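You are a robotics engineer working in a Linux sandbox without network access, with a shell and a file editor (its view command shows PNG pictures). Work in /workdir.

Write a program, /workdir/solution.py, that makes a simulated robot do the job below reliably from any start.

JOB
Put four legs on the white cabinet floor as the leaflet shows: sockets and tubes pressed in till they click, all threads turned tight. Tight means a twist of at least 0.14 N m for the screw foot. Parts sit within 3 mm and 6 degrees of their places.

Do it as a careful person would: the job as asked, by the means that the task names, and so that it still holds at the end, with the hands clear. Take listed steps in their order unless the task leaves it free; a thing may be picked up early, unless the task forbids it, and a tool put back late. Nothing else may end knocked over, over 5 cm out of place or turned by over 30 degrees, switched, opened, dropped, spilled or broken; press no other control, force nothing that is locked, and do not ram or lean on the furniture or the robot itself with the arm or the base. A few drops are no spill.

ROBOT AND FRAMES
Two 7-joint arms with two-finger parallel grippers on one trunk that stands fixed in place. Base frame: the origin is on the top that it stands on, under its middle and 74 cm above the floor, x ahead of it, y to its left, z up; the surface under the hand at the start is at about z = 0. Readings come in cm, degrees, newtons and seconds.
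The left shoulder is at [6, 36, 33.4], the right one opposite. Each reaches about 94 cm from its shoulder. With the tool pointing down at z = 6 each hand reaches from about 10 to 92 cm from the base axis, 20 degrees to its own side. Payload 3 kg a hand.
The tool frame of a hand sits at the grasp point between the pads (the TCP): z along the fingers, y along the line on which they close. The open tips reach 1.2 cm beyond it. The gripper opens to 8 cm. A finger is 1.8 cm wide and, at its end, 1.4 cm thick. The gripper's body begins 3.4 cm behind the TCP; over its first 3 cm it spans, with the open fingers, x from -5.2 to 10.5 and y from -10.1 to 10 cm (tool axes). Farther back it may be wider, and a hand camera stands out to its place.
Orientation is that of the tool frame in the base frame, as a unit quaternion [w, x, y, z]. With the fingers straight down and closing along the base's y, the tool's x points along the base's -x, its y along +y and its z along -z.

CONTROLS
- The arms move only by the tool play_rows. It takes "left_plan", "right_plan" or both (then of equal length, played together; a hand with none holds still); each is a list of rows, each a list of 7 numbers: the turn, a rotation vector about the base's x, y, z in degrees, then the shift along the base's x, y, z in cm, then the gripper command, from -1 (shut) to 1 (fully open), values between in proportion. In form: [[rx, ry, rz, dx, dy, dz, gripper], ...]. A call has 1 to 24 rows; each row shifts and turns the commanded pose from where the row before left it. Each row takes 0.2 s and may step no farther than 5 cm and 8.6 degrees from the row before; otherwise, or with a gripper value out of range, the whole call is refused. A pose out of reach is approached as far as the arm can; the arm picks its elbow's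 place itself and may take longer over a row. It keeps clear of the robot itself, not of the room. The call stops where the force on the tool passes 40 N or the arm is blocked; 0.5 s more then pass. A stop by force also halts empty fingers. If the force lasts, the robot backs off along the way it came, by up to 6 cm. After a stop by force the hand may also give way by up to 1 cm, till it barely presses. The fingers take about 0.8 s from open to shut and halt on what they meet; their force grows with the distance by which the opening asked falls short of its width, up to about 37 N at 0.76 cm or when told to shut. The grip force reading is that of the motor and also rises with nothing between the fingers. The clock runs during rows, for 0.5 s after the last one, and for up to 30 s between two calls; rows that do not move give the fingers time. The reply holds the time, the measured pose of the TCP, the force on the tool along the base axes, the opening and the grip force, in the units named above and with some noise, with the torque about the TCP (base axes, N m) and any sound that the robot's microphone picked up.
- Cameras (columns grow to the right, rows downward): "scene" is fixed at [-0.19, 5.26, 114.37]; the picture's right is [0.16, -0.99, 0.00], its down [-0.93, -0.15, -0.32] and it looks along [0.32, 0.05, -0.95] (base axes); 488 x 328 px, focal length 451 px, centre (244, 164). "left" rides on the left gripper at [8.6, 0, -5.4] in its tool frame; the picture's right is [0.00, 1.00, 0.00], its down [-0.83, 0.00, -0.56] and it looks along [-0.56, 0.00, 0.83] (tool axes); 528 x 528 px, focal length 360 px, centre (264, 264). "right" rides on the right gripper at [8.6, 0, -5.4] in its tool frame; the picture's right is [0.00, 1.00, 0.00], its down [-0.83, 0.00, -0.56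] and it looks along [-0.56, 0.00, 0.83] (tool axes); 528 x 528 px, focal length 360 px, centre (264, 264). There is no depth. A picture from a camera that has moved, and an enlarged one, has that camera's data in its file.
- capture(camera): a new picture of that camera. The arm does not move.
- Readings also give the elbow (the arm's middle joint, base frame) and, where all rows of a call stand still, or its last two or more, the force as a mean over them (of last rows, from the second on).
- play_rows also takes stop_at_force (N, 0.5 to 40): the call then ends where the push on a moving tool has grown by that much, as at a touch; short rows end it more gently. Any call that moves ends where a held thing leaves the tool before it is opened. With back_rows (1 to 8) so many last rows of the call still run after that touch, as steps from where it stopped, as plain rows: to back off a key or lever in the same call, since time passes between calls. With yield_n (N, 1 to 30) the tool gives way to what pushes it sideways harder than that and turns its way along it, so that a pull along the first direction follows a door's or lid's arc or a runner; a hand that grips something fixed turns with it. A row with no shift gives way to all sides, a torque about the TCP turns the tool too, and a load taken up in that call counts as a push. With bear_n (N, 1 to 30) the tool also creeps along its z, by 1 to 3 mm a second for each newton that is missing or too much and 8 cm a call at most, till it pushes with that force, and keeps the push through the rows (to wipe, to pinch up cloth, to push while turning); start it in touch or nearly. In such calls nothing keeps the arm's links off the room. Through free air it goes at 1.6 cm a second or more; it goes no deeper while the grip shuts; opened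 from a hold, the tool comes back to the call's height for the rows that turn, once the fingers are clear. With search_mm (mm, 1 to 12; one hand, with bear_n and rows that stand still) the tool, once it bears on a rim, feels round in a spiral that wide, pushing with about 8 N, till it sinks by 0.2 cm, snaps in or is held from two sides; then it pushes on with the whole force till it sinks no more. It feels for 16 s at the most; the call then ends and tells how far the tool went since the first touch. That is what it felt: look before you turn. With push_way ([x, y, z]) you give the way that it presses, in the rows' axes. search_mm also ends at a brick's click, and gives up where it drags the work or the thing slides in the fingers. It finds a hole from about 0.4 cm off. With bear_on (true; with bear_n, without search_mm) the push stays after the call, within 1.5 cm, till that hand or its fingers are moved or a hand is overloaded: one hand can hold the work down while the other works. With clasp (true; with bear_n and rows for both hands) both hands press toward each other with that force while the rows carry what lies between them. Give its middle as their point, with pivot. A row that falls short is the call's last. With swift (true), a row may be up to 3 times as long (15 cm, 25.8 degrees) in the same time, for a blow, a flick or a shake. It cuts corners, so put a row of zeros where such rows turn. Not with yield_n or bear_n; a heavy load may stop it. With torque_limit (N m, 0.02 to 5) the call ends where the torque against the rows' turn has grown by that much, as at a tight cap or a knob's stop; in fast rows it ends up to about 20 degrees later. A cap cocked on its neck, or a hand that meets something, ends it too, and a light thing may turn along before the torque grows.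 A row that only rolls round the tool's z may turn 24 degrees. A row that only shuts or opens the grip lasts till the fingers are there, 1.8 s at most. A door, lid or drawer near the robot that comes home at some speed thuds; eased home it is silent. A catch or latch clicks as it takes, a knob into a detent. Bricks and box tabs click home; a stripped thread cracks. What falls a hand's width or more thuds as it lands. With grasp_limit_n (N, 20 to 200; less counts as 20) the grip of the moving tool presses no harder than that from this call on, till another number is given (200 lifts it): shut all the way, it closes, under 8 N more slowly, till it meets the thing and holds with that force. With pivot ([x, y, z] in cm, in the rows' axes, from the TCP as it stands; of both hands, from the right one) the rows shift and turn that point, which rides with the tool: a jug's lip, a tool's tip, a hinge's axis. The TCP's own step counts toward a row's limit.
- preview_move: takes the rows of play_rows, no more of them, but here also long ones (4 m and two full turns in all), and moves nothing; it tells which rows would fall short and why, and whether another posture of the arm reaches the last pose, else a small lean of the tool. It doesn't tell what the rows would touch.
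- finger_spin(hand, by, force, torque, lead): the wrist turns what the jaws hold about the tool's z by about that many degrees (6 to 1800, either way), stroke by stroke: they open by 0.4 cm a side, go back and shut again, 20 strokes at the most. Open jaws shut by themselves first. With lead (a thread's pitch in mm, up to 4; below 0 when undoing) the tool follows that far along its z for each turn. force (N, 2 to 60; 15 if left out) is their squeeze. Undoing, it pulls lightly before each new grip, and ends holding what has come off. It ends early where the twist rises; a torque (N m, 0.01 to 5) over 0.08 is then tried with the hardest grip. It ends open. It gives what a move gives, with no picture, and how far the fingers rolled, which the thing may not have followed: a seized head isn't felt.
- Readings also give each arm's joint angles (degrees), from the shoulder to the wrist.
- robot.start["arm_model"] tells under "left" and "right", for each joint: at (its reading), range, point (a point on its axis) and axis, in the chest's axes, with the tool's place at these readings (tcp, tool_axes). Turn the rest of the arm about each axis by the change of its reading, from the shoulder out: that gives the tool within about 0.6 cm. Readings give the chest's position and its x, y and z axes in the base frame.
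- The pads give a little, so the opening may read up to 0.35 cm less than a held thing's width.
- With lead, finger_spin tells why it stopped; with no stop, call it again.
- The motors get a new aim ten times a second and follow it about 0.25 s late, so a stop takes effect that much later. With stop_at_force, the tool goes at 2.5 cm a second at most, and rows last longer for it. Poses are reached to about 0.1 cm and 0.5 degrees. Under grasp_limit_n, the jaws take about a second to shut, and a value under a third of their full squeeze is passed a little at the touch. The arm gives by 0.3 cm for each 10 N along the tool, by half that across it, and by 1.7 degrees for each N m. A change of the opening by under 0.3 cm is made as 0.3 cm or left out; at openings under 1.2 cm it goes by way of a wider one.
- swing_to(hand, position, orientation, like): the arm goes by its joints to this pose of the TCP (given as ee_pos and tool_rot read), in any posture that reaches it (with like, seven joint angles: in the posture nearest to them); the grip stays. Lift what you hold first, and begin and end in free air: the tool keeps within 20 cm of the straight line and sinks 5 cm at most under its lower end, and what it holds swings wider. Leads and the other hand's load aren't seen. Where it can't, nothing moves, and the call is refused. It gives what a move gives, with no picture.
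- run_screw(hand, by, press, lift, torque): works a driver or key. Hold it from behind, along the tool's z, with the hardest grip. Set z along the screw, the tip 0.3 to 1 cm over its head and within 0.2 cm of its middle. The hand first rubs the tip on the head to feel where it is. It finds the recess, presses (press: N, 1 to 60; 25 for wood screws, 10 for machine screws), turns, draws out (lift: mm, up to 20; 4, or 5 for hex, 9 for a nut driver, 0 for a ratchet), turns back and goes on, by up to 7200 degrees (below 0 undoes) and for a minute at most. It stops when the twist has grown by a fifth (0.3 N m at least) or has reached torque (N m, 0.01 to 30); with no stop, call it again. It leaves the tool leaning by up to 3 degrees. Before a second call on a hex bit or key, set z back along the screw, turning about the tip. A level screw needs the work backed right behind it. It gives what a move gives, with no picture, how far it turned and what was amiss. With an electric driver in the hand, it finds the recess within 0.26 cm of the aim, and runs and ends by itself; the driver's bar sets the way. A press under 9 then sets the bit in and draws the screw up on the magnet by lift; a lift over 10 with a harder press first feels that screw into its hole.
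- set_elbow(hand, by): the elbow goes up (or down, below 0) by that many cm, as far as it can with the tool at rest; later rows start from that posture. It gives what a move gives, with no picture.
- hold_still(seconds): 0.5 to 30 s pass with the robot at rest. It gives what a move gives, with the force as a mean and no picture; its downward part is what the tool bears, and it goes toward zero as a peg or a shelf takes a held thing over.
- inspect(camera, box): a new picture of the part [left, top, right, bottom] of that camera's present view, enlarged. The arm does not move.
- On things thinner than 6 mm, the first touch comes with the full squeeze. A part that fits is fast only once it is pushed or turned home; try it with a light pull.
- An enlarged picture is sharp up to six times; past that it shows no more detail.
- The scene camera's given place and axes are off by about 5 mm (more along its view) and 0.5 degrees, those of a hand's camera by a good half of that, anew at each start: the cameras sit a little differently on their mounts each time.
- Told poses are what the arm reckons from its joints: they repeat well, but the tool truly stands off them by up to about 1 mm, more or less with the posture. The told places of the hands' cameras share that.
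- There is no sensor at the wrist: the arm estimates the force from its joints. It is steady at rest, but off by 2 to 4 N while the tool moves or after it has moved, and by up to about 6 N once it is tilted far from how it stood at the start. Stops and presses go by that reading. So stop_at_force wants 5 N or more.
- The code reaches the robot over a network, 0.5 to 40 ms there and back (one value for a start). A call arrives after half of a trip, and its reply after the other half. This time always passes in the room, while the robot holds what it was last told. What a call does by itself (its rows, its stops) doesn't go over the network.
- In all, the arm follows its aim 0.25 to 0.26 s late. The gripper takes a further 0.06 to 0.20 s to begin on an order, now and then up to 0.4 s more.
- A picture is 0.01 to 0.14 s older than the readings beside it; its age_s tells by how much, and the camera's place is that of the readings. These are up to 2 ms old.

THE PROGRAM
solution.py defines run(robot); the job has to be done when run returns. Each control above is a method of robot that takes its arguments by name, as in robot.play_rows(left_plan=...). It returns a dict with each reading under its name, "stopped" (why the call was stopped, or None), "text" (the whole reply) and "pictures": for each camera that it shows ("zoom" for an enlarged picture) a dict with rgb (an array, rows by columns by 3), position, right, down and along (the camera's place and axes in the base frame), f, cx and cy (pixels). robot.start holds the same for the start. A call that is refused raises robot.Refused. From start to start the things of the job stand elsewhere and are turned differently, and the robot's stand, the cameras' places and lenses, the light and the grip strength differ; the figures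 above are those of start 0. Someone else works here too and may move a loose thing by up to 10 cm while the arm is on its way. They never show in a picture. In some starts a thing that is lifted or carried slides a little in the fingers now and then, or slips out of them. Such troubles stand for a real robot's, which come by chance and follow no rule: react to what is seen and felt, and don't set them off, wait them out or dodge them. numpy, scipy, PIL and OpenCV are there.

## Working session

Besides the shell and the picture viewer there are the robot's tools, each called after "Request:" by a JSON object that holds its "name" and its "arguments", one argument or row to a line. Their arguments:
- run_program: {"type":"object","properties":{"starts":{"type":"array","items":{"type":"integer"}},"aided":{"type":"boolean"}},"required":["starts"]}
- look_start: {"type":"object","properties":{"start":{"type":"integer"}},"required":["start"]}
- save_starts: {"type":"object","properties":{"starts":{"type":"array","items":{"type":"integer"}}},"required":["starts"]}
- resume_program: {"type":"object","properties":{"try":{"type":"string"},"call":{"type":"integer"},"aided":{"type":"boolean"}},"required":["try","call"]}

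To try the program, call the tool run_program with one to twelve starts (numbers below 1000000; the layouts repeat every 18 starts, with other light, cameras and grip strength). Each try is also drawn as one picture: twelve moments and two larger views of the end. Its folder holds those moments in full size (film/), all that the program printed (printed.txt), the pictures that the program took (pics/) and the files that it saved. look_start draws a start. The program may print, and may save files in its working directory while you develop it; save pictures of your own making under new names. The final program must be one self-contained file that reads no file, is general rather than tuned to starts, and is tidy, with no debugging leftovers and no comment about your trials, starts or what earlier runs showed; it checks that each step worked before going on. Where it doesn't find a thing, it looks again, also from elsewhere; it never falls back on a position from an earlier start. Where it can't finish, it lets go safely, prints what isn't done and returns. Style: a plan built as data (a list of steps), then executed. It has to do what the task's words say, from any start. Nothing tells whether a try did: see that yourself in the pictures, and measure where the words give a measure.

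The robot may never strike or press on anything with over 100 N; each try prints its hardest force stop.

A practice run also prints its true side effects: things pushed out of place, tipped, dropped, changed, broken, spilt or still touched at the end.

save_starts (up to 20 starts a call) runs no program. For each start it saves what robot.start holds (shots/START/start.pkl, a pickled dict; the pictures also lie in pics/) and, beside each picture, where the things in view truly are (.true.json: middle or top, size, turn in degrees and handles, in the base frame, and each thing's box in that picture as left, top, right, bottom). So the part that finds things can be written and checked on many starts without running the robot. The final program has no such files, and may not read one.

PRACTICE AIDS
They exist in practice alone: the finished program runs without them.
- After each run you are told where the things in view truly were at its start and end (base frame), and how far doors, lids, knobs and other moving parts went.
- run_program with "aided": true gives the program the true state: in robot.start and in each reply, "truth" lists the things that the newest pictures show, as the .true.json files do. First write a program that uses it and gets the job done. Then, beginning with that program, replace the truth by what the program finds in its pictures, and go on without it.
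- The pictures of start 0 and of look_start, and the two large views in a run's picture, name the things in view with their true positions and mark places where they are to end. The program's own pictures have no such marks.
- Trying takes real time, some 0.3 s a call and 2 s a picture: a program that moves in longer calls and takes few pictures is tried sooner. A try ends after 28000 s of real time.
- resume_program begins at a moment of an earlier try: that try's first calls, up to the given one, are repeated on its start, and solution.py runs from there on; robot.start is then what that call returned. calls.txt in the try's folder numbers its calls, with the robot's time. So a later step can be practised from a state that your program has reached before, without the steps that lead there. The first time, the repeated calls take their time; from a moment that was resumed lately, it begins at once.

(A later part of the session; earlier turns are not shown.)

```bash
cd /workdir; cat src/a_geometry.py src/b_kit.py src/c_body.py
```

```text
"""Put four legs (socket, tube, screw foot) on the white cabinet floor.

The hand cameras find the floor by its holes and the loose parts by their outlines. Every
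grasp and every path is planned against that picture of the table, and every step is checked
by sight, sound or touch before the next one begins.

Lengths are in cm and angles in degrees. A pose is a 4 x 4 matrix in the base frame.
"""
import contextlib
import functools
import itertools
from dataclasses import dataclass, field

import cv2
import numpy as np
from scipy.optimize import least_squares
from scipy.sparse.csgraph import dijkstra
from scipy.spatial.distance import cdist
from scipy.spatial.transform import Rotation


class Setback(Exception):
    """A step did not work out; it may be tried again after a fresh look."""


# --------------------------------------------------------------------------------------------
# Geometry
# --------------------------------------------------------------------------------------------

X, Y, UP = np.eye(3)
TOOL_DOWN = np.diag([-1.0, 1.0, -1.0])


def length(vectors):
    return np.linalg.norm(vectors, axis=-1)


def unit(vectors):
    return vectors / np.maximum(length(vectors), 1e-9)[..., None]


def combine(*choices):
    """Every combination of some choices, as one flat array for each of them."""
    return [grid.ravel() for grid in np.meshgrid(*choices)]


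def turn(axis, degrees):
    """Rotation matrices about a unit axis, one for each angle."""
    angle = np.radians(degrees)[..., None, None]
    cross = np.cross(np.eye(3), axis)
    return np.eye(3) + np.sin(angle) * cross + (1 - np.cos(angle)) * (cross @ cross)


def pose(position=(0, 0, 0), rotation=np.eye(3)):
    position = np.asarray(position, float)
    result = np.zeros(np.broadcast_shapes(position.shape[:-1], rotation.shape[:-2]) + (4, 4))
    result[..., :3, :3], result[..., :3, 3], result[..., 3, 3] = rotation, position, 1
    return result


def nudge(six):
    """The pose given by a shift (cm) and a rotation vector (radians)."""
    return pose(six[:3], Rotation.from_rotvec(six[3:]).as_matrix())


def shifted(poses, shift):
    return pose(poses[..., :3, 3] + shift, poses[..., :3, :3])


def place_points(poses, points):
    return points @ np.swapaxes(poses[..., :3, :3], -1, -2) + poses[..., None, :3, 3]


def difference(start, end):
    """Shift (cm) and rotation vector (degrees) that lead from one pose to another."""
    rotation = end[..., :3, :3] @ np.swapaxes(start[..., :3, :3], -1, -2)
    return (end[..., :3, 3] - start[..., :3, 3],
            Rotation.from_matrix(rotation).as_rotvec(degrees=True))


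def angle_between(a, b):
    return np.degrees(np.arccos(np.clip(np.sum(unit(a) * unit(b), axis=-1), -1, 1)))


def tilt_of(poses):
    return angle_between(poses[..., :3, 2], UP)


def frame_from(first, second):
    """The rotation whose x is the first direction and whose y lies toward the second."""
    x = unit(first)
    z = unit(np.cross(x, second))
    return np.stack(np.broadcast_arrays(x, np.cross(z, x), z), axis=-1)


def tool_rotation(yaw=0.0, pitch=0.0, roll=0.0):
    """Fingers down, then leaning; at a positive pitch the camera's side of the hand is up."""
    return turn(UP, yaw) @ turn(X, roll) @ turn(Y, pitch) @ TOOL_DOWN


class Solid:
    """A box with rounded upright edges; fully rounded, it is a cylinder."""

    def __init__(self, where, half, rounding=0.0):
        self.pose, self.half, self.rounding = where, np.asarray(half, float), rounding
        reach = np.abs(where[:3, :3]) @ self.half
        self.low, self.high = where[:3, 3] - reach, where[:3, 3] + reach

    def moved(self, by):
        return Solid(by @ self.pose, self.half, self.rounding)

    def distance(self, points):
        x, y, z = (np.abs((points - self.pose[:3, 3]) @ self.pose[:3, :3]) - self.half).T
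        x, y = x + self.rounding, y + self.rounding
        side = (np.hypot(np.maximum(x, 0), np.maximum(y, 0))
                + np.minimum(np.maximum(x, y), 0) - self.rounding)
        return (np.hypot(np.maximum(side, 0), np.maximum(z, 0))
                + np.minimum(np.maximum(side, z), 0)).T

    def blocks(self, points, eye):
        """Whether the solid stands between each point and an eye."""
        start = self.pose[:3, :3].T @ (points - self.pose[:3, 3]).T
        way = self.pose[:3, :3].T @ (eye - points).T + 1e-9
        middles, spans = -start / way, np.abs((self.half[:, None] - 0.03) / way)
        enter, leave = (middles - spans).max(0, initial=0), (middles + spans).min(0, initial=1)
        nearest = np.clip(-np.sum(start[:2] * way[:2], 0) / np.sum(way[:2] ** 2, 0), enter, leave)
        radius = np.hypot(*self.half[:2] - self.rounding) + self.rounding - 0.03
        return (enter < leave) & (np.hypot(*start[:2] + nearest * way[:2]) < radius)

    def outline(self, spacing):
        """Points round the cross-section and their outward normals, in the solid's frame."""
        inner = self.half[:2] - self.rounding
        count = max(2, round(self.rounding * np.pi / 2 / spacing))
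        corner = (np.arange(count) + 0.5) * 90 / count
        points, normals = [], []
        for quarter, sign in enumerate(([1, 1], [-1, 1], [-1, -1], [1, -1])):
            arc = turn(UP, 90 * quarter + corner)[:, :2, 0]
            if self.rounding:
                points.append(inner * sign + self.rounding * arc)
                normals.append(arc)
            out, along = turn(UP, 90.0 * quarter)[:2, :2].T
            steps = int(np.ceil(2 * inner[1 - quarter % 2] / spacing))
            offsets = ((np.arange(steps) + 0.5) * 2 / max(steps, 1) - 1) * inner[1 - quarter % 2]
            points.append(out * self.half[:2] + offsets[:, None] * along)
            normals.append(np.tile(out, (steps, 1)))
        return [np.pad(np.concatenate(rows), ((0, 0), (0, 1))) for rows in (points, normals)]

    def rims(self, spacing=0.5):
        """Points round both end faces: enough to span the solid."""
        ring = (self.outline(spacing)[0] if self.rounding else
                np.array([[1, 1, 0], [1, -1, 0], [-1, 1, 0], [-1, -1, 0]]) * self.half)
        end = UP * self.half
        return place_points(self.pose, np.concatenate([ring + end, ring - end]))

    def skin(self, spacing):
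        """Points all over the surface of a plain box."""
        steps = [np.linspace(-1, 1, int(np.ceil(2 * h / spacing)) + 1) for h in self.half]
        grid = np.array(list(itertools.product(*steps)))
        return place_points(self.pose, grid[np.abs(grid).max(1) == 1] * self.half)


def box(xs, ys, zs, rounding=0.0):
    spans = np.array([xs, ys, zs], float)
    return Solid(pose(spans.mean(1)), np.abs(spans[:, 1] - spans[:, 0]) / 2, rounding)


def cylinder(radius, zs, x=0.0, y=0.0):
    return box((x - radius, x + radius), (y - radius, y + radius), zs, radius)


def clearance(solids, points, reach=4.0):
    """Distance of each point from the nearest solid, counted up to the reach."""
    flat = points.reshape(-1, 3)
    gaps = np.full(len(flat), float(reach))
    x, y, z = np.ascontiguousarray(flat.T)
    low, high = flat.min(0, initial=1e3) - reach, flat.max(0, initial=-1e3) + reach
    for solid in solids:
        if (solid.low > high).any() or (solid.high < low).any():
            continue
        (x0, y0, z0), (x1, y1, z1) = solid.low - reach, solid.high + reach
        near = np.flatnonzero((x > x0) & (x < x1) & (y > y0) & (y < y1) & (z > z0) & (z < z1))
        gaps[near] = np.minimum(gaps[near], solid.distance(flat[near]))
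    return gaps.reshape(points.shape[:-1])


def ball_gaps(points, centres, radii):
    """Distance of each point from the nearest of some balls."""
    squared = (np.sum(points ** 2, -1)[..., :, None] + np.sum(centres ** 2, -1)[..., None, :]
               - 2 * points @ np.swapaxes(centres, -1, -2))
    return (np.sqrt(np.maximum(squared, 0)) - radii).min(-1)


# --------------------------------------------------------------------------------------------
# The kit
# --------------------------------------------------------------------------------------------

EDGE_SPACING = 0.3


@dataclass(eq=False)
class Kind:
    """The shape of a part. Its origin is its middle; z points up once it is fitted."""
    name: str
    solids: list
    mouths: list = field(default_factory=list)      # (radius, z) of rims round its hollows
    bore: float = 0.0       # radius of a hole right through it
    ribs: list = field(default_factory=list)        # in the fingers' way, but hard to see
    grips: list = field(default_factory=list)       # (width, x, z, cost) where the pads may hold it
    pinches: list = field(default_factory=list)     # (width, z, radius) for holding it end to end
    rests: tuple = ()       # tilts about its x at which it lies still on a flat top
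    round: bool = True      # it fits at any turn about its z; else at two, half a turn apart
    snaps: bool = True      # it clicks as it goes home
    seat: float = 0.0       # height of its middle over the floor's top when it is home
    entry: float = 0.0      # it meets the mouth of its place this far above home
    loose: float = 0.0      # and slides in without force until this far above home
    push: float = 0.0       # N with which the hand bears on it as it goes in

    def __post_init__(self):
        self.points = np.concatenate([solid.rims(1.0) for solid in self.solids])
        self.edges = [edges_of(solid) for solid in self.solids]
        for radius, z in self.mouths:
            self.edges.append(edges_of(cylinder(radius, (z - 0.01, z)))[:, -1:])


def edges_of(solid):
    """Rings round a solid from end to end, as points and the normals of its side there."""
    ring, normals = solid.outline(EDGE_SPACING)
    heights = np.linspace(-1, 1, int(2 * solid.half[2] / EDGE_SPACING) + 2) * solid.half[2]
    order = np.argsort(np.arctan2(ring[:, 1], ring[:, 0]))
    points = ring[order] + heights[:, None, None] * UP + solid.pose[:3, 3]
    return np.stack(np.broadcast_arrays(points, normals[order]))


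def socket_rib(angle):
    sloping = pose(rotation=turn(UP, angle)) @ pose((2.2, 0, 0), turn(Y, 50.0))
    return box((-1.1, 1.1), (-0.15, 0.15), (-0.4, 0.4)).moved(sloping)


SOCKET = Kind('socket',
              [box((-4.16, 4.16), (-2.65, 2.65), (-1.05, -0.59), 0.8), cylinder(1.95, (-0.59, 2.0)),
               cylinder(0.46, (-2.07, -1.07), x=3.2), cylinder(0.46, (-2.07, -1.07), x=-3.2)],
              mouths=[(1.5, 2.0)], ribs=[socket_rib(a) for a in (25.0, -25.0, 155.0, -155.0)],
              grips=[(3.9, 0, 0.9, 0), (3.9, 0, 1.4, 0.4), (3.9, 0, 1.8, 1.5),
                     (5.3, 0, -0.8, 2), (0.9, 3.2, -2.25, 3), (0.9, -3.2, -2.25, 3)],
              pinches=[(3.05, 0.5, 1.7)], rests=(0, 25, 104, 180), round=False,
              seat=1.07, entry=1.0, loose=0.12, push=30)
TUBE = Kind('tube', [cylinder(1.72, (-1.92, 4.05)), cylinder(1.5, (-4.04, -1.92))],
            mouths=[(1.08, 4.06), (1.0, -4.0)], bore=1.08,
            grips=[(3.4, 0, z, abs(z - 1) / 5) for z in (-1, 0, 1, 2, 3.1)] + [(3.0, 0, -3.2, 1)],
            rests=(0, 90, 180), seat=5.0, entry=2.1, loose=0.12, push=30)
FOOT = Kind('foot', [cylinder(2.52, (0.86, 2.25)), cylinder(1.02, (-2.21, 0.86))],
            mouths=[(2.0, 2.26)],
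            grips=[(5.1, 0, 1.5, 0), (2.0, 0, -0.7, 0.3), (2.0, 0, -1.4, 0.8)],
            rests=(0, 64, 90, 180), snaps=False, seat=8.42, entry=2.85, loose=1.2, push=9)
KINDS = (SOCKET, TUBE, FOOT)
THREAD_PITCH = 0.3
TIGHTENING_TORQUE = 0.35    # N m: over the 0.14 asked for by more than the reading's doubt

LEAFLET = Kind('leaflet', [
    box((-0.1, 0.1), (-21, 21), (-28.2, 0)).moved(pose((0, 0, 26.5), turn(Y, lean)))
    for lean in (20.0, -20.0)] + [box((-9.7, 9.7), (-21, 21), (-0.1, 0.2))])

# The floor's frame has its origin in the middle of its top face.
BOARD_HEIGHT, FLOOR_HEIGHT = 1.5, 3.3
LEGS = {'far right': np.array([7.5, -11.5, 0]), 'far left': np.array([7.5, 11.5, 0]),
        'near left': np.array([-7.5, 11.5, 0]), 'near right': np.array([-7.5, -11.5, 0])}
LEG_PLACES = np.array(list(LEGS.values()))
HOLES = np.concatenate([LEG_PLACES - 3.2 * X, LEG_PLACES + 3.2 * X])
HOLE_RADIUS = 0.48
FLOOR = box((-13.2, 13.2), (-16.5, 16.5), (-9, 0))
BOARD = box((-14.7, 18.3), (-43, 43), (-9, BOARD_HEIGHT - FLOOR_HEIGHT))
HOLDERS = [box((x - long / 2, x + long / 2), (y - wide / 2, y + wide / 2), (-1.8, top))
           for x, long, wide, top in [(-5.7, 9, 4.2, -0.5), (4.3, 4.6, 4.6, -0.6),
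                                      (13, 4.2, 4.2, 0.2)]
           for y in (-35, -24.5, 24.5, 35)]
BRACKETS = [box((x * 10.2, x * 14.2), (y * 13.5, y * 17.5), (-1.8, -0.7))
            for x in (-1, 1) for y in (-1, 1)]


@dataclass(eq=False)
class Part:
    """One piece of the kit, where it is thought to be."""
    kind: Kind
    pose: np.ndarray
    fitted: bool = False    # it stands in its place on the floor
    quality: float = 0.0    # how well the pictures bear out its pose
    layings: int = 0        # how often it has been laid down in the open

    @property
    def middle(self):
        return self.pose[:3, 3]

    @property
    def tip(self):
        """The middle of the end that goes in first."""
        return self.middle + self.kind.points[:, 2].min() * self.pose[:3, 2]

    def solids(self):
        return [solid.moved(self.pose) for solid in self.kind.solids + self.kind.ribs]

# --------------------------------------------------------------------------------------------
# The robot's body
# --------------------------------------------------------------------------------------------

TABLE = box((-200, 200), (-200, 200), (-50, 0))
CAMERA_POST = [cylinder(4.8, (0, 9)), box((-12.7, 7.4), (-2.7, 2.7), (8.8, 11.3)),
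               cylinder(1.8, (0, 105)).moved(pose((-0.3, 0, 11), turn(Y, -12.7)))]
CAMERA_MOUNT = pose((8.6, 0, -5.4), np.array([Y, unit(np.array([-0.827, 0, -0.562])),
                                              unit(np.array([-0.562, 0, 0.827]))]).T)
HOUSING = box((-2.1, 2.1), (-10.1, 10.1), (-11, -3.4))
PLUG = box((-5.2, -2.9), (-1.7, 1.7), (-8.3, -4.5))
CAMERA = box((-1.5, 1.5), (-1.2, 1.2), (-2.4, 0)).moved(CAMERA_MOUNT)
PALM = np.concatenate([HOUSING.skin(2.3), PLUG.skin(2.0), CAMERA.skin(1.6),
                       np.linspace((3, 0, -9), (8, 0, -7), 4)])
FINGERTIP = np.array([(x * (0.9 if z < 1.1 else 0.55), y, z) for x in (-1, -0.5, 0, 0.5, 1)
                      for y in (0, 0.7, 1.4) for z in (1.2, 0.85, 0.15, -0.6)])
FINGER_SHANK = np.array([(x, y, z) for x in (-1.1, 0, 1.1) for y, z in (
    (1.8, -1.4), (2.4, -2.4), (2.4, -3.3), (1.1, -1.5), (0.9, -2.4))])
HAND_OUTLINE = np.concatenate([HOUSING.skin(5.1), PLUG.rims(), CAMERA.rims(),
                               np.linspace((0, -5.4, 1), (0, 5.4, 1), 5)])
HAND_BALLS = np.array([(0, y, -7, 4.2) for y in np.linspace(-7.5, 7.5, 5)]
                      + [(0, y, -1, 2.6) for y in np.linspace(-4.5, 4.5, 4)]
                      + [(-3.5, 0, -6.4, 3), (5, 0, -8, 2.5), (9.2, 0, -6.6, 2.5)])
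PAD_MIDDLE = 0.3            # how far the pads' middle lies beyond the TCP
EMPTY_OPENING = 0.4         # no part is as thin as this


def finger_solids(opening):
    return [solid for side in (-1, 1) for solid in (
        box((-0.95, 0.95), side * (opening / 2 + np.array([0, 1.5])), (-0.7, 1.25)),
        box((-1.15, 1.15), side * (opening / 2 + np.array([0.6, 2.0])), (-1.6, -0.6)),
        box((-1.2, 1.2), side * (opening / 2 + np.array([0.9, 2.6])), (-3.5, -1.6)))]


def finger_points(opening):
    """Points on both fingers in the tool frame, for one opening or for many."""
    outward = np.multiply.outer(opening, Y / 2)[..., None, :]
    finger = np.concatenate([FINGERTIP, FINGER_SHANK]) + outward
    return np.concatenate([finger, finger * [1, -1, 1]], axis=-2)


def base_solids(shoulder):
    """The fixed foot of an arm."""
    solids = [cylinder(7.5, (0, 6)), cylinder(6.6, (6, 14)), box((-15.5, 1), (-9.6, 9.6), (0, 1.5)),
              box((-15.5, 0), (-8.4, 8.4), (0, 5)), box((-15.5, 0), (-7.2, 7.2), (0, 11))]
    return [solid.moved(pose(shoulder * [1, 1, 0])) for solid in solids]


class Chain:
    """Kinematics and bulk of one arm."""

    # Its balls: up to the elbow, up to the wrist, from the shoulder on, from the wrist on.
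    TRUNK, LIMB, MOVING, WRIST = slice(17), slice(26), slice(8, None), slice(26, None)

    def __init__(self, model, chest):
        self.low, self.high = np.array(model['range']).T
        self.axes, self.points = unit(np.array(model['axis'])), np.array(model['point']) + chest
        rotation = Rotation.from_matrix(np.array(model['tool_axes']).T).as_matrix()
        self.tool = pose(np.array(model['tcp']) + chest, rotation)
        self.tool, self.points, axes = self.forward(-np.array(model['at']))
        self.axes = np.round(axes)
        self.shoulder = self.points[1]
        self.side = np.sign(self.shoulder[1])

    def forward(self, joints):
        """The tool's pose, and a point on each joint's axis with that axis."""
        rotation, shift, points, axes = np.eye(3), np.zeros(joints.shape[:-1] + (3,)), [], []
        for index, (point, axis) in enumerate(zip(self.points, self.axes)):
            points.append(rotation @ point + shift)
            rotation = rotation @ turn(axis, joints[..., index])
            axes.append(rotation @ axis)
            shift = points[-1] - rotation @ point
        return pose(shift, rotation) @ self.tool, np.stack(points, -2), np.stack(axes, -2)

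    def margin(self, joints):
        return np.minimum(joints - self.low, self.high - joints)

    def postures(self, tools, step=8.0, least_margin=5.0):
        """Joint angles that reach each tool pose, and the index of the pose that each reaches.

        With the last joint given, the wrist's place fixes the elbow's angle, and the forearm
        has to stand at a right angle to the sixth axis: that leaves four closed-form answers.
        """
        spins = np.arange(self.low[6] + least_margin + 1, self.high[6] - least_margin, step)
        which, last = combine(np.arange(len(tools)), spins)
        hand = tools[which] @ np.linalg.inv(self.tool)
        link6 = hand[:, :3, :3] @ turn(self.axes[6], -last)
        flange = place_points(hand, self.points[6:])[:, 0]
        span = flange + link6 @ (self.points[5] - self.points[6]) - self.shoulder
        upper, lower = self.points[3] - self.shoulder, self.points[5] - self.points[3]
        cosine = ((np.sum(span ** 2, 1) - upper @ upper - lower @ lower)
                  / (2 * length(upper) * length(lower)))
        elbow = np.degrees(np.arccos(np.clip(cosine, -1, 1))) + angle_between(upper, lower)
        bend = turn(self.axes[3], elbow)
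        rest_span, rest_forearm = upper + bend @ lower, bend @ UP
        sixth = link6 @ self.axes[5]
        frame = frame_from(span, sixth)
        along = np.sum(unit(rest_span) * rest_forearm, 1)
        across = -along * np.sum(sixth * frame[..., 0], 1) / np.sum(sixth * frame[..., 1], 1)
        aside = 1 - along ** 2 - across ** 2
        found = []
        for sign, lean in itertools.product((1, -1), repeat=2):
            local = np.stack([along, across, sign * np.sqrt(np.maximum(aside, 0))], 1)
            forearm = np.einsum('nij,nj->ni', frame, local)
            arm = frame_from(span, forearm) @ np.swapaxes(frame_from(rest_span, rest_forearm), 1, 2)
            wrist = np.swapaxes(arm @ bend, 1, 2) @ link6
            joints = np.degrees(np.stack([
                np.arctan2(lean * arm[:, 1, 2], lean * arm[:, 0, 2]),
                lean * np.arccos(np.clip(arm[:, 2, 2], -1, 1)),
                np.arctan2(lean * arm[:, 2, 1], -lean * arm[:, 2, 0]), np.zeros(len(arm)),
                np.arctan2(-wrist[:, 0, 1], wrist[:, 1, 1]),
                np.arctan2(-wrist[:, 2, 0], wrist[:, 2, 2]), np.zeros(len(arm))], 1))
            joints *= self.axes.sum(1)
            joints[:, 3], joints[:, 6] = elbow, last
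            good = (np.abs(cosine) < 1) & (aside > 0) & (self.margin(joints).min(1) > least_margin)
            found.append((joints[good], which[good]))
        return [np.concatenate(column) for column in zip(*found)]

    def jacobian(self, joints):
        tool, points, axes = self.forward(joints)
        levers = np.cross(axes, tool[..., None, :3, 3] - points) / 40
        return tool, np.swapaxes(np.concatenate([levers, axes], -1), -1, -2)

    def follow(self, joints, goals, steps=6):
        """The postures that straight rows lead through, and how far they end from the goals."""
        start = self.forward(joints)[0]
        shift, rotation = difference(start, goals)
        path = []
        for share in np.minimum(np.arange(1, steps + 2) / steps, 1):
            turned = Rotation.from_rotvec(share * rotation, degrees=True).as_matrix()
            tool, jacobian = self.jacobian(joints)
            aim = pose(start[:, :3, 3] + share * shift, turned @ start[:, :3, :3])
            to_go = difference(tool, aim)
            error = np.concatenate([to_go[0] / 40, np.radians(to_go[1])], 1)[..., None]
            flipped = np.swapaxes(jacobian, 1, 2)
            change = flipped @ np.linalg.solve(jacobian @ flipped + 1e-4 * np.eye(6), error)
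            joints = joints + np.degrees(change[..., 0])
            path.append(joints)
        return np.stack(path, 1), length(difference(self.forward(joints)[0], goals)[0])

    def balls(self, joints):
        """The tool's pose, and centres and radii of balls that cover the links."""
        tool, points, axes = self.forward(joints)
        shoulder, upper_end, elbow, wrist = (points[..., i, :] for i in (1, 2, 3, 5))
        forearm = axes[..., 4, :] * self.axes[4, 2]
        plate = -self.side * axes[..., 5, :] * self.axes[5, 1]
        tcp, sideways, ahead = (tool[..., :3, i] for i in (3, 1, 2))
        links = [
            (shoulder - 18 * UP, shoulder - 5 * UP, 5.8, 4),
            (shoulder - 7 * axes[..., 1, :], shoulder + 7 * axes[..., 1, :], 6.2, 4),
            (0.8 * shoulder + 0.2 * upper_end, 0.25 * shoulder + 0.75 * upper_end, 6.3, 5),
            (elbow - 5.5 * axes[..., 3, :], elbow + 5.5 * axes[..., 3, :], 6.2, 4),
            (wrist - 33 * forearm, wrist - 22 * forearm, 6.2, 3),
            (wrist - 19 * forearm + 3 * plate, wrist - 4 * forearm + 8 * plate, 5.0, 6),
            (wrist - plate, wrist + 7.5 * plate, 5.6, 3),
            (tcp - 24.5 * ahead, tcp - 13 * ahead, 4.9, 4),
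            (tcp - 12.5 * ahead - 7.5 * sideways, tcp - 12.5 * ahead + 7.5 * sideways, 2.4, 6)]
        starts, ends, radii, counts = zip(*links)
        centres = [np.linspace(*link, axis=-2) for link in zip(starts, ends, counts)]
        return tool, np.concatenate(centres, -2), np.repeat(radii, counts)

    def apart(self, joints, other_joints):
        """How far the links stand from each other in two postures, at the most."""
        return length(self.balls(joints)[1] - self.balls(other_joints)[1]).max()
```

```bash
cd /workdir; cat src/d_arm.py
```

```text
class Arm:
    """One arm with its hand and camera: its latest readings and its plain moves."""

    def __init__(self, robot, name, sounds):
        self.robot, self.name, self.sounds = robot, name, sounds
        self.chain = Chain(robot.start['arm_model'][name], np.array(robot.start['chest position']))
        self.base = base_solids(self.chain.shoulder)
        self.camera_error = np.eye(4)
        self.white = None       # the colour that its camera gives to the floor
        self.grip = 1.0
        self.load = None        # the part in the fingers
        self.hold = None        # its pose in the tool frame
        self.gripped = None     # the same as it was grasped, or as it was after its last slide
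        self.trail = []         # postures that it has swung through
        self.refused = []       # postures that it would not swing to
        self.read(robot.start)

    def read(self, reply):
        w, x, y, z = reply[self.name + '_tool_rot']
        self.tool = pose(reply[self.name + '_ee_pos'], Rotation.from_quat([x, y, z, w]).as_matrix())
        self.joints = np.array(reply[self.name + '_joint angles'])
        self.opening = reply[self.name + '_opening']
        lines = reply.get('text', '').splitlines()
        self.sounds.extend(line for line in lines if line.startswith('heard'))
        if self.load:
            self.load.pose = self.tool @ self.hold
        return reply

    def call(self, control, **arguments):
        try:
            return self.read(getattr(self.robot, control)(**arguments))
        except self.robot.Refused as refusal:
            raise Setback(f'the {self.name} arm refused to move: {refusal}') from None

    def play(self, steps, **options):
        """Play rows of a turn and a shift each; tell why they stopped, if they did."""
        rows = [[*map(float, step), float(self.grip)] for step in steps]
        for first in range(0, len(rows), 24):
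            options[self.name + '_plan'] = rows[first:first + 24]
            stopped = self.call('play_rows', **options)['stopped']
            if stopped:
                return stopped
        return None

    def move(self, goal, pace=2.0, stop_at_force=15):
        """Go straight to a pose, by so many cm a row, unless something is in the way."""
        shift, rotation = difference(self.tool, goal)
        count = int(max(length(shift) / pace, length(rotation) / 6)) + 1
        step = np.concatenate([rotation, shift]) / count
        return self.play([step] * count, stop_at_force=stop_at_force)

    def is_at(self, goal, within=0.4):
        shift, rotation = difference(self.tool, goal)
        return length(shift) < within and length(rotation) < 8 * within

    def settle_at(self, goal, within=0.04):
        """Work off what friction in the joints has left of a move."""
        for _ in range(3):
            if self.is_at(goal, within) or self.move(goal):
                break

    def open_to(self, width):
        self.grip = np.clip(width / 4 - 1, -1, 1)
        self.play(np.zeros((1, 6)))

    def swing(self, joints):
        """Go to a posture by the joints, unless the arm refuses that way."""
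        goal = self.chain.forward(joints)[0]
        x, y, z, w = Rotation.from_matrix(goal[:3, :3]).as_quat().tolist()
        try:
            reply = self.robot.swing_to(hand=self.name, position=goal[:3, 3].tolist(),
                                        orientation=[w, x, y, z], like=joints.tolist())
        except self.robot.Refused:
            return False
        self.trail.append(self.joints)
        self.read(reply)
        self.check_load()
        if not self.is_at(goal, 1.5):
            raise Setback(f'the {self.name} arm was stopped on its way: {reply["stopped"]}')
        return True

    def hop_to(self, posture):
        """Swing along a line in joint space, in hops that bulge too little for the arm to seek
        its own way. The answer tells whether the arm has kept to that line up to its end."""
        for _ in range(20):
            line = np.linspace(self.joints, posture, 25)
            places = self.chain.forward(line)[0][:, :3, 3]
            ends = [end for end in (24, 18, 13, 9, 6, 3) if is_direct(places[:end + 1])] or [1]
            reach = next((end for end in ends if self.swing(line[end])), None)
            if not reach or self.chain.apart(self.joints, line[reach]) > 9:
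                self.refused.append(line[reach or ends[-1]])
                break
            if reach == 24:
                return True
        return False

    def check_load(self):
        if self.load and self.opening < EMPTY_OPENING:
            lost, self.load = self.load, None
            raise Setback(f'the {lost.kind.name} slipped out of the fingers')

    def hand_points(self):
        """Points on the hand and on its load, in the tool frame."""
        load = [place_points(self.hold, self.load.kind.points)] if self.load else []
        return np.concatenate([PALM, finger_points(self.opening), *load])

    def bulk(self, joints):
        """Centres and radii of balls that cover the links and the hand."""
        tool, centres, radii = self.chain.balls(joints)
        return (np.concatenate([centres, place_points(tool, HAND_BALLS[:, :3])]),
                np.concatenate([radii, HAND_BALLS[:, 3]]))


# --------------------------------------------------------------------------------------------
# Moving without touching anything
# --------------------------------------------------------------------------------------------

# The arms stay over the bench, under the head of the post, and do not reach round behind it.
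BOUNDS = [box((-200, 200), (-200, -88), (0, 200)), box((100, 200), (-200, 200), (0, 200)),
          box((-200, -38), (-200, 200), (0, 200)), box((-200, 5), (-10, 10), (75, 200)),
          box((-200, -10), (-1, 1), (0, 200))]
TRAVEL_MARGIN = 2.0
CRAMPED_STRETCH = np.array([14.0, 150.0])   # within it the hand, and the body, regain the margin
WAYS_OUT = 4 * unit(np.array([way for way in itertools.product((-1, 0, 1), repeat=3) if any(way)]))
PARKED = np.array([0.0, -32, 0, 105, 0, 75, 0])
# Where a load may be carried, from the straight line on the bench; the last skirts the leaflet.
LANES = np.array([(0, 0, 16), (0, 0, 21), (0, 0, 28), (-10, 0, 18)])


class Workspace:
    """All that stands on the table, and the ways through it."""

    def __init__(self, robot):
        self.sounds = []        # what has been heard during the present step
        self.arms = [Arm(robot, name, self.sounds) for name in ('left', 'right')]
        self.floor = None       # the floor's pose, once it has been found
        self.bench = TABLE
        self.furniture = []     # floor, board, holders and leaflet
        self.leaflet = []
        self.screen = None      # it stands along the bench's left edge
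        self.parts = []
        self.misses = []        # tool poses at which a grasp has failed
        self.random = np.random.default_rng(0)

    def other(self, arm):
        return self.arms[arm is self.arms[0]]

    def arm_by(self, point):
        """The arm on whose side of the bench a point lies."""
        return self.arms[int(point[1] < 0)]

    def loose(self, kinds=KINDS):
        return [part for part in self.parts if part.kind in kinds and not part.fitted]

    def things(self, but=None):
        loads = [but] + [arm.load for arm in self.arms]
        return self.furniture + [solid for part in self.parts if part not in loads
                                 for solid in part.solids()]

    def obstacles(self, but=None):
        bases = [solid for arm in self.arms for solid in arm.base]
        return [TABLE, self.screen, *BOUNDS, *CAMERA_POST, *bases, *self.things(but)]

    def body_room(self, arm, joints, other_joints=PARKED):
        """How much more room the links have, and the hand beside the robot, than they need.

        The robot's own guard stops an arm a few cm short of either arm.
        """
        other = self.other(arm)
        tool, centres, radii = arm.chain.balls(joints)
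        hand, other_arm = place_points(tool, HAND_OUTLINE), other.bulk(other_joints)
        (links, sizes), (wrist, girths), trunk, limb = (
            (centres[..., span, :], radii[span])
            for span in (Chain.MOVING, Chain.WRIST, Chain.TRUNK, Chain.LIMB))
        gaps = [clearance(self.obstacles(), links, reach=10) - sizes - 1,
                clearance(CAMERA_POST, links, reach=11) - sizes - 2,
                clearance(arm.base + other.base, links, reach=12) - sizes - 3.2,
                clearance(arm.base, hand, reach=6) - 3,
                clearance(other.base, hand, reach=7) - 4.4,
                ball_gaps(links, *other_arm) - sizes - 3.2,
                ball_gaps(hand, *other_arm) - 4.6,
                ball_gaps(hand, *limb) - 4,
                ball_gaps(wrist, *trunk) - girths - 3.2]
        if arm.refused:
            gaps.append(np.abs(joints[..., None, :] - arm.refused).max(-1) / 4 - 2)
        return np.min([gap.min(-1) for gap in gaps], axis=0)

    def travel_room(self, arm, joints):
        """The spare room of the hand and of the body, for swinging through each posture."""
        hand = place_points(arm.chain.forward(joints)[0], arm.hand_points())
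        return np.stack([clearance(self.obstacles(), hand).min(-1) - TRAVEL_MARGIN,
                         self.body_room(arm, joints, self.other(arm).joints)], -1)

    @staticmethod
    def strain(arm, joints):
        """A cost for postures near a joint's end, stretched, bent back, wrung or low."""
        tight = np.maximum(0, 1 - arm.chain.margin(joints) / 25)
        _, lean, upper_twist, bend, lower_twist, wrist, _ = np.moveaxis(joints, -1, 0)
        elbow_height = arm.chain.forward(joints)[1][..., 3, 2]
        beyond = [(55 - bend) / 12, (-45 - lean) / 8, (np.abs(upper_twist) - 85) / 20,
                  (np.abs(lower_twist) - 110) / 30, -wrist / 20, (50 - elbow_height) / 25]
        return 3 * np.sum(tight ** 2, -1) + np.maximum(beyond, 0).sum(0)

    def best_posture(self, arm, tools, costs=0.0, onward=()):
        """The cheapest way to reach one of the tool poses and to go straight on from there.

        Each entry of `onward` holds, for each tool pose, a pose to go to from it. The answer
        is the cost, the index of the pose, and the postures at it and at each onward pose.
        """
        if not len(tools):
            return None
        joints, which = arm.chain.postures(tools, step=8.0 if len(tools) < 30 else 16.0)
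        away = np.abs(joints - arm.joints)
        total = (np.broadcast_to(costs, len(tools))[which] + self.strain(arm, joints)
                 + (away.max(1) + away.mean(1)) / 250)
        order = np.argsort(total)[:640]
        for batch in np.split(order, [40, 160]):
            room = self.body_room(arm, joints[batch]) if len(batch) else batch
            batch, room = batch[room > 0][:40], room[room > 0][:40]
            if not len(batch):
                continue
            stops, cost = [joints[batch]], total[batch]
            for goals in onward:
                path, miss = arm.chain.follow(stops[0], goals[which[batch]])
                fine = (miss < 0.1) & (arm.chain.margin(path).min((1, 2)) > 4)
                on_the_way = self.body_room(arm, path[:, 1::2]).min(1)
                room = np.minimum(room, np.where(fine, on_the_way, -1))
                cost = cost + (self.strain(arm, path).max(1) / 2
                               + np.abs(path[:, -1] - stops[0]).max(1) / 60)
                stops.append(path[:, -1])
            cost = np.where(room > 0, cost + np.maximum(0, 2 - room) / 1.5, np.inf)
            best = np.argmin(cost)
            if np.isfinite(cost[best]):
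                return cost[best], which[batch[best]], [stop[best] for stop in stops]
        return None

    def explore(self, arm, ends, is_free):
        """Grow a tree of free moves from each end; give the postures by which they join."""
        trees = [[[end]] for end in ends]
        for attempt in range(1200):
            trees.reverse()
            target = ends[attempt // 2 % 2] + self.random.normal(size=7) * (25 + attempt / 10)
            target = np.clip(target, arm.chain.low + 5, arm.chain.high - 5)
            branches = []
            for tree in trees:
                nearest = tree[np.argmin(cdist([target], [branch[-1] for branch in tree]))]
                stretch = free_stretch(nearest[-1], target, is_free)
                if len(stretch) < 3:
                    break
                if branches and np.array_equal(stretch[-1], target):
                    return np.array(branches[0][1:] + nearest[1:])
                target = stretch[min(len(stretch) - 2, 20)]
                tree.append(nearest + [target])
                branches.append(tree[-1])
        return np.zeros((0, 7))

    def swing_costs(self, arm, nodes):
        """What it costs to swing between each two of some postures.

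        A load is best kept low and far from the bench's edges: it stays there if it falls.
        """
        places = arm.chain.forward(np.linspace(nodes[:, None], nodes, 7))[0][..., :3, 3]
        middles, toll = (places[1:] + places[:-1]) / 2, 2.0
        if arm.load:
            inland = -self.bench.distance(middles * [1, 1, 0] - 25 * UP)
            toll = (middles[..., 2] / 8) ** 2 * (1 + np.maximum(0, 18 - inland) / 6)
        return cdist(nodes, nodes) + np.sum(toll * length(np.diff(places, axis=0)), 0) + 25

    def route(self, arm, goal):
        """Postures that lead to the goal: straight, over the top, or wherever there is a way."""
        chain, ends = arm.chain, np.array([arm.joints, goal])
        tools, room = chain.forward(ends)[0], self.travel_room(arm, ends)

        def is_free(joints, leeway=0.2):
            """Close to an end that is cramped itself, less room than the margin will do."""
            away = cdist(chain.forward(joints)[0][:, :3, 3], tools[:, :3, 3])
            nearness = np.maximum(0, 1 - away[..., None] / CRAMPED_STRETCH)
            least = (np.minimum(0, room - leeway) * nearness).min(1)
            return np.all(self.travel_room(arm, joints) >= least, axis=1)

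        raised = [chain.follow(ends, shifted(tools, rise * UP))[0][:, -1] for rise in (6, 14, 26)]
        level = [level_way(chain, ends, lane) for lane in LANES if arm.load]
        nodes = np.clip(np.vstack(raised + level + arm.trail[-8:]), chain.low + 5, chain.high - 5)
        nodes = np.concatenate([ends, nodes[is_free(nodes)]])
        for _ in range(3):
            way = cheapest_way(nodes, self.swing_costs(arm, nodes), is_free)
            if way is not None:
                return way
            more = self.explore(arm, ends, functools.partial(is_free, leeway=0.05))
            nodes = np.concatenate([nodes, more])
        arm.refused.append(goal)
        raise Setback(f'no free way was found for the {arm.name} arm')

    def ease(self, arm):
        """While the arm is too cramped to swing, shift the hand toward where it has more room."""
        for _ in range(4):
            now = self.travel_room(arm, arm.joints)
            if now[1] > -0.2:
                break
            goals = shifted(arm.tool, WAYS_OUT)
            path, miss = arm.chain.follow(np.tile(arm.joints, (len(goals), 1)), goals)
            hand, body = self.travel_room(arm, path).T
            fine = ((miss < 0.1) & (arm.chain.margin(path[:, -1]).min(1) > 2)
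                    & (hand.min(0) > min(0, now[0] - 0.2)) & (body[-1] > now[1]))
            if not fine.any():
                break
            arm.move(goals[np.argmax(np.where(fine, body[-1], -np.inf))])

    def travel(self, arm, goal):
        """Swing to a posture, by another way if the arm refuses one."""
        if goal is not PARKED:
            self.park(self.other(arm))
        for _ in range(4):
            self.ease(arm)
            if all(arm.hop_to(posture) for posture in self.route(arm, goal)):
                return
        raise Setback(f'the {arm.name} arm refused the ways that were planned')

    def aim_camera(self, arm, eyes, target, costs=0.0, rolls=np.arange(0.0, 360, 30)):
        """Bring the hand's camera to one of some places, looking at the target, if it can be."""
        upright = frame_from(target - eyes, X + 0.1 * Y)[:, None, :, [1, 2, 0]]
        tools = pose(eyes[:, None], upright @ turn(UP, rolls)) @ np.linalg.inv(CAMERA_MOUNT)
        costs = np.repeat(np.broadcast_to(costs, len(eyes)), len(rolls))
        tools = tools.reshape(-1, 4, 4)
        free = clearance(self.obstacles(), place_points(tools, arm.hand_points())).min(1) > 3
        found = self.best_posture(arm, tools[free], costs[free])
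        if found:
            self.travel(arm, found[2][0])
        return bool(found)

    def park(self, arm):
        """Hold the hand high up at the arm's own side, where it waits while the other works."""
        if np.abs(arm.joints - PARKED).max() > 10:
            self.travel(arm, PARKED)


def screen_at(y):
    return box((-200, 200), (y, 200), (0, 200))


def free_stretch(start, end, is_free):
    """The postures from a start toward an end, as far as they are free."""
    line = np.linspace(start, end, int(np.abs(end - start).max() / 2) + 3)
    return line[:np.argmin(np.append(is_free(line), False))]


def level_way(chain, ends, lane):
    """Postures between two others that take the hand along a straight and level lane."""
    between = np.linspace(*ends, 7)
    tools = chain.forward(between)[0]
    line = np.linspace(*tools[[0, -1], :3, 3], len(tools)) * [1, 1, 0] + lane
    return chain.follow(between, pose(line, tools[:, :3, :3]))[0][:, -1]


def cheapest_way(nodes, costs, is_free):
    """The cheapest free path from the first posture to the second by way of the others."""
    free = set()
    while True:
        totals, before = dijkstra(costs, indices=0, return_predecessors=True)
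        if np.isinf(totals[1]):
            return None
        path = [1]
        while path[0]:
            path.insert(0, before[path[0]])
        for a, b in set(zip(path, path[1:])) - free:
            if not np.array_equal(free_stretch(nodes[a], nodes[b], is_free)[-1:], nodes[[b]]):
                costs[a, b] = costs[b, a] = 0
                break
            free.add((a, b))
        else:
            return nodes[path[1:]]


def is_direct(places):
    chord = np.linspace(places[0], places[-1], len(places))
    return (length(places - chord).max() < 12
            and places[:, 2].min() > min(places[0, 2], places[-1, 2]) - 3)
```

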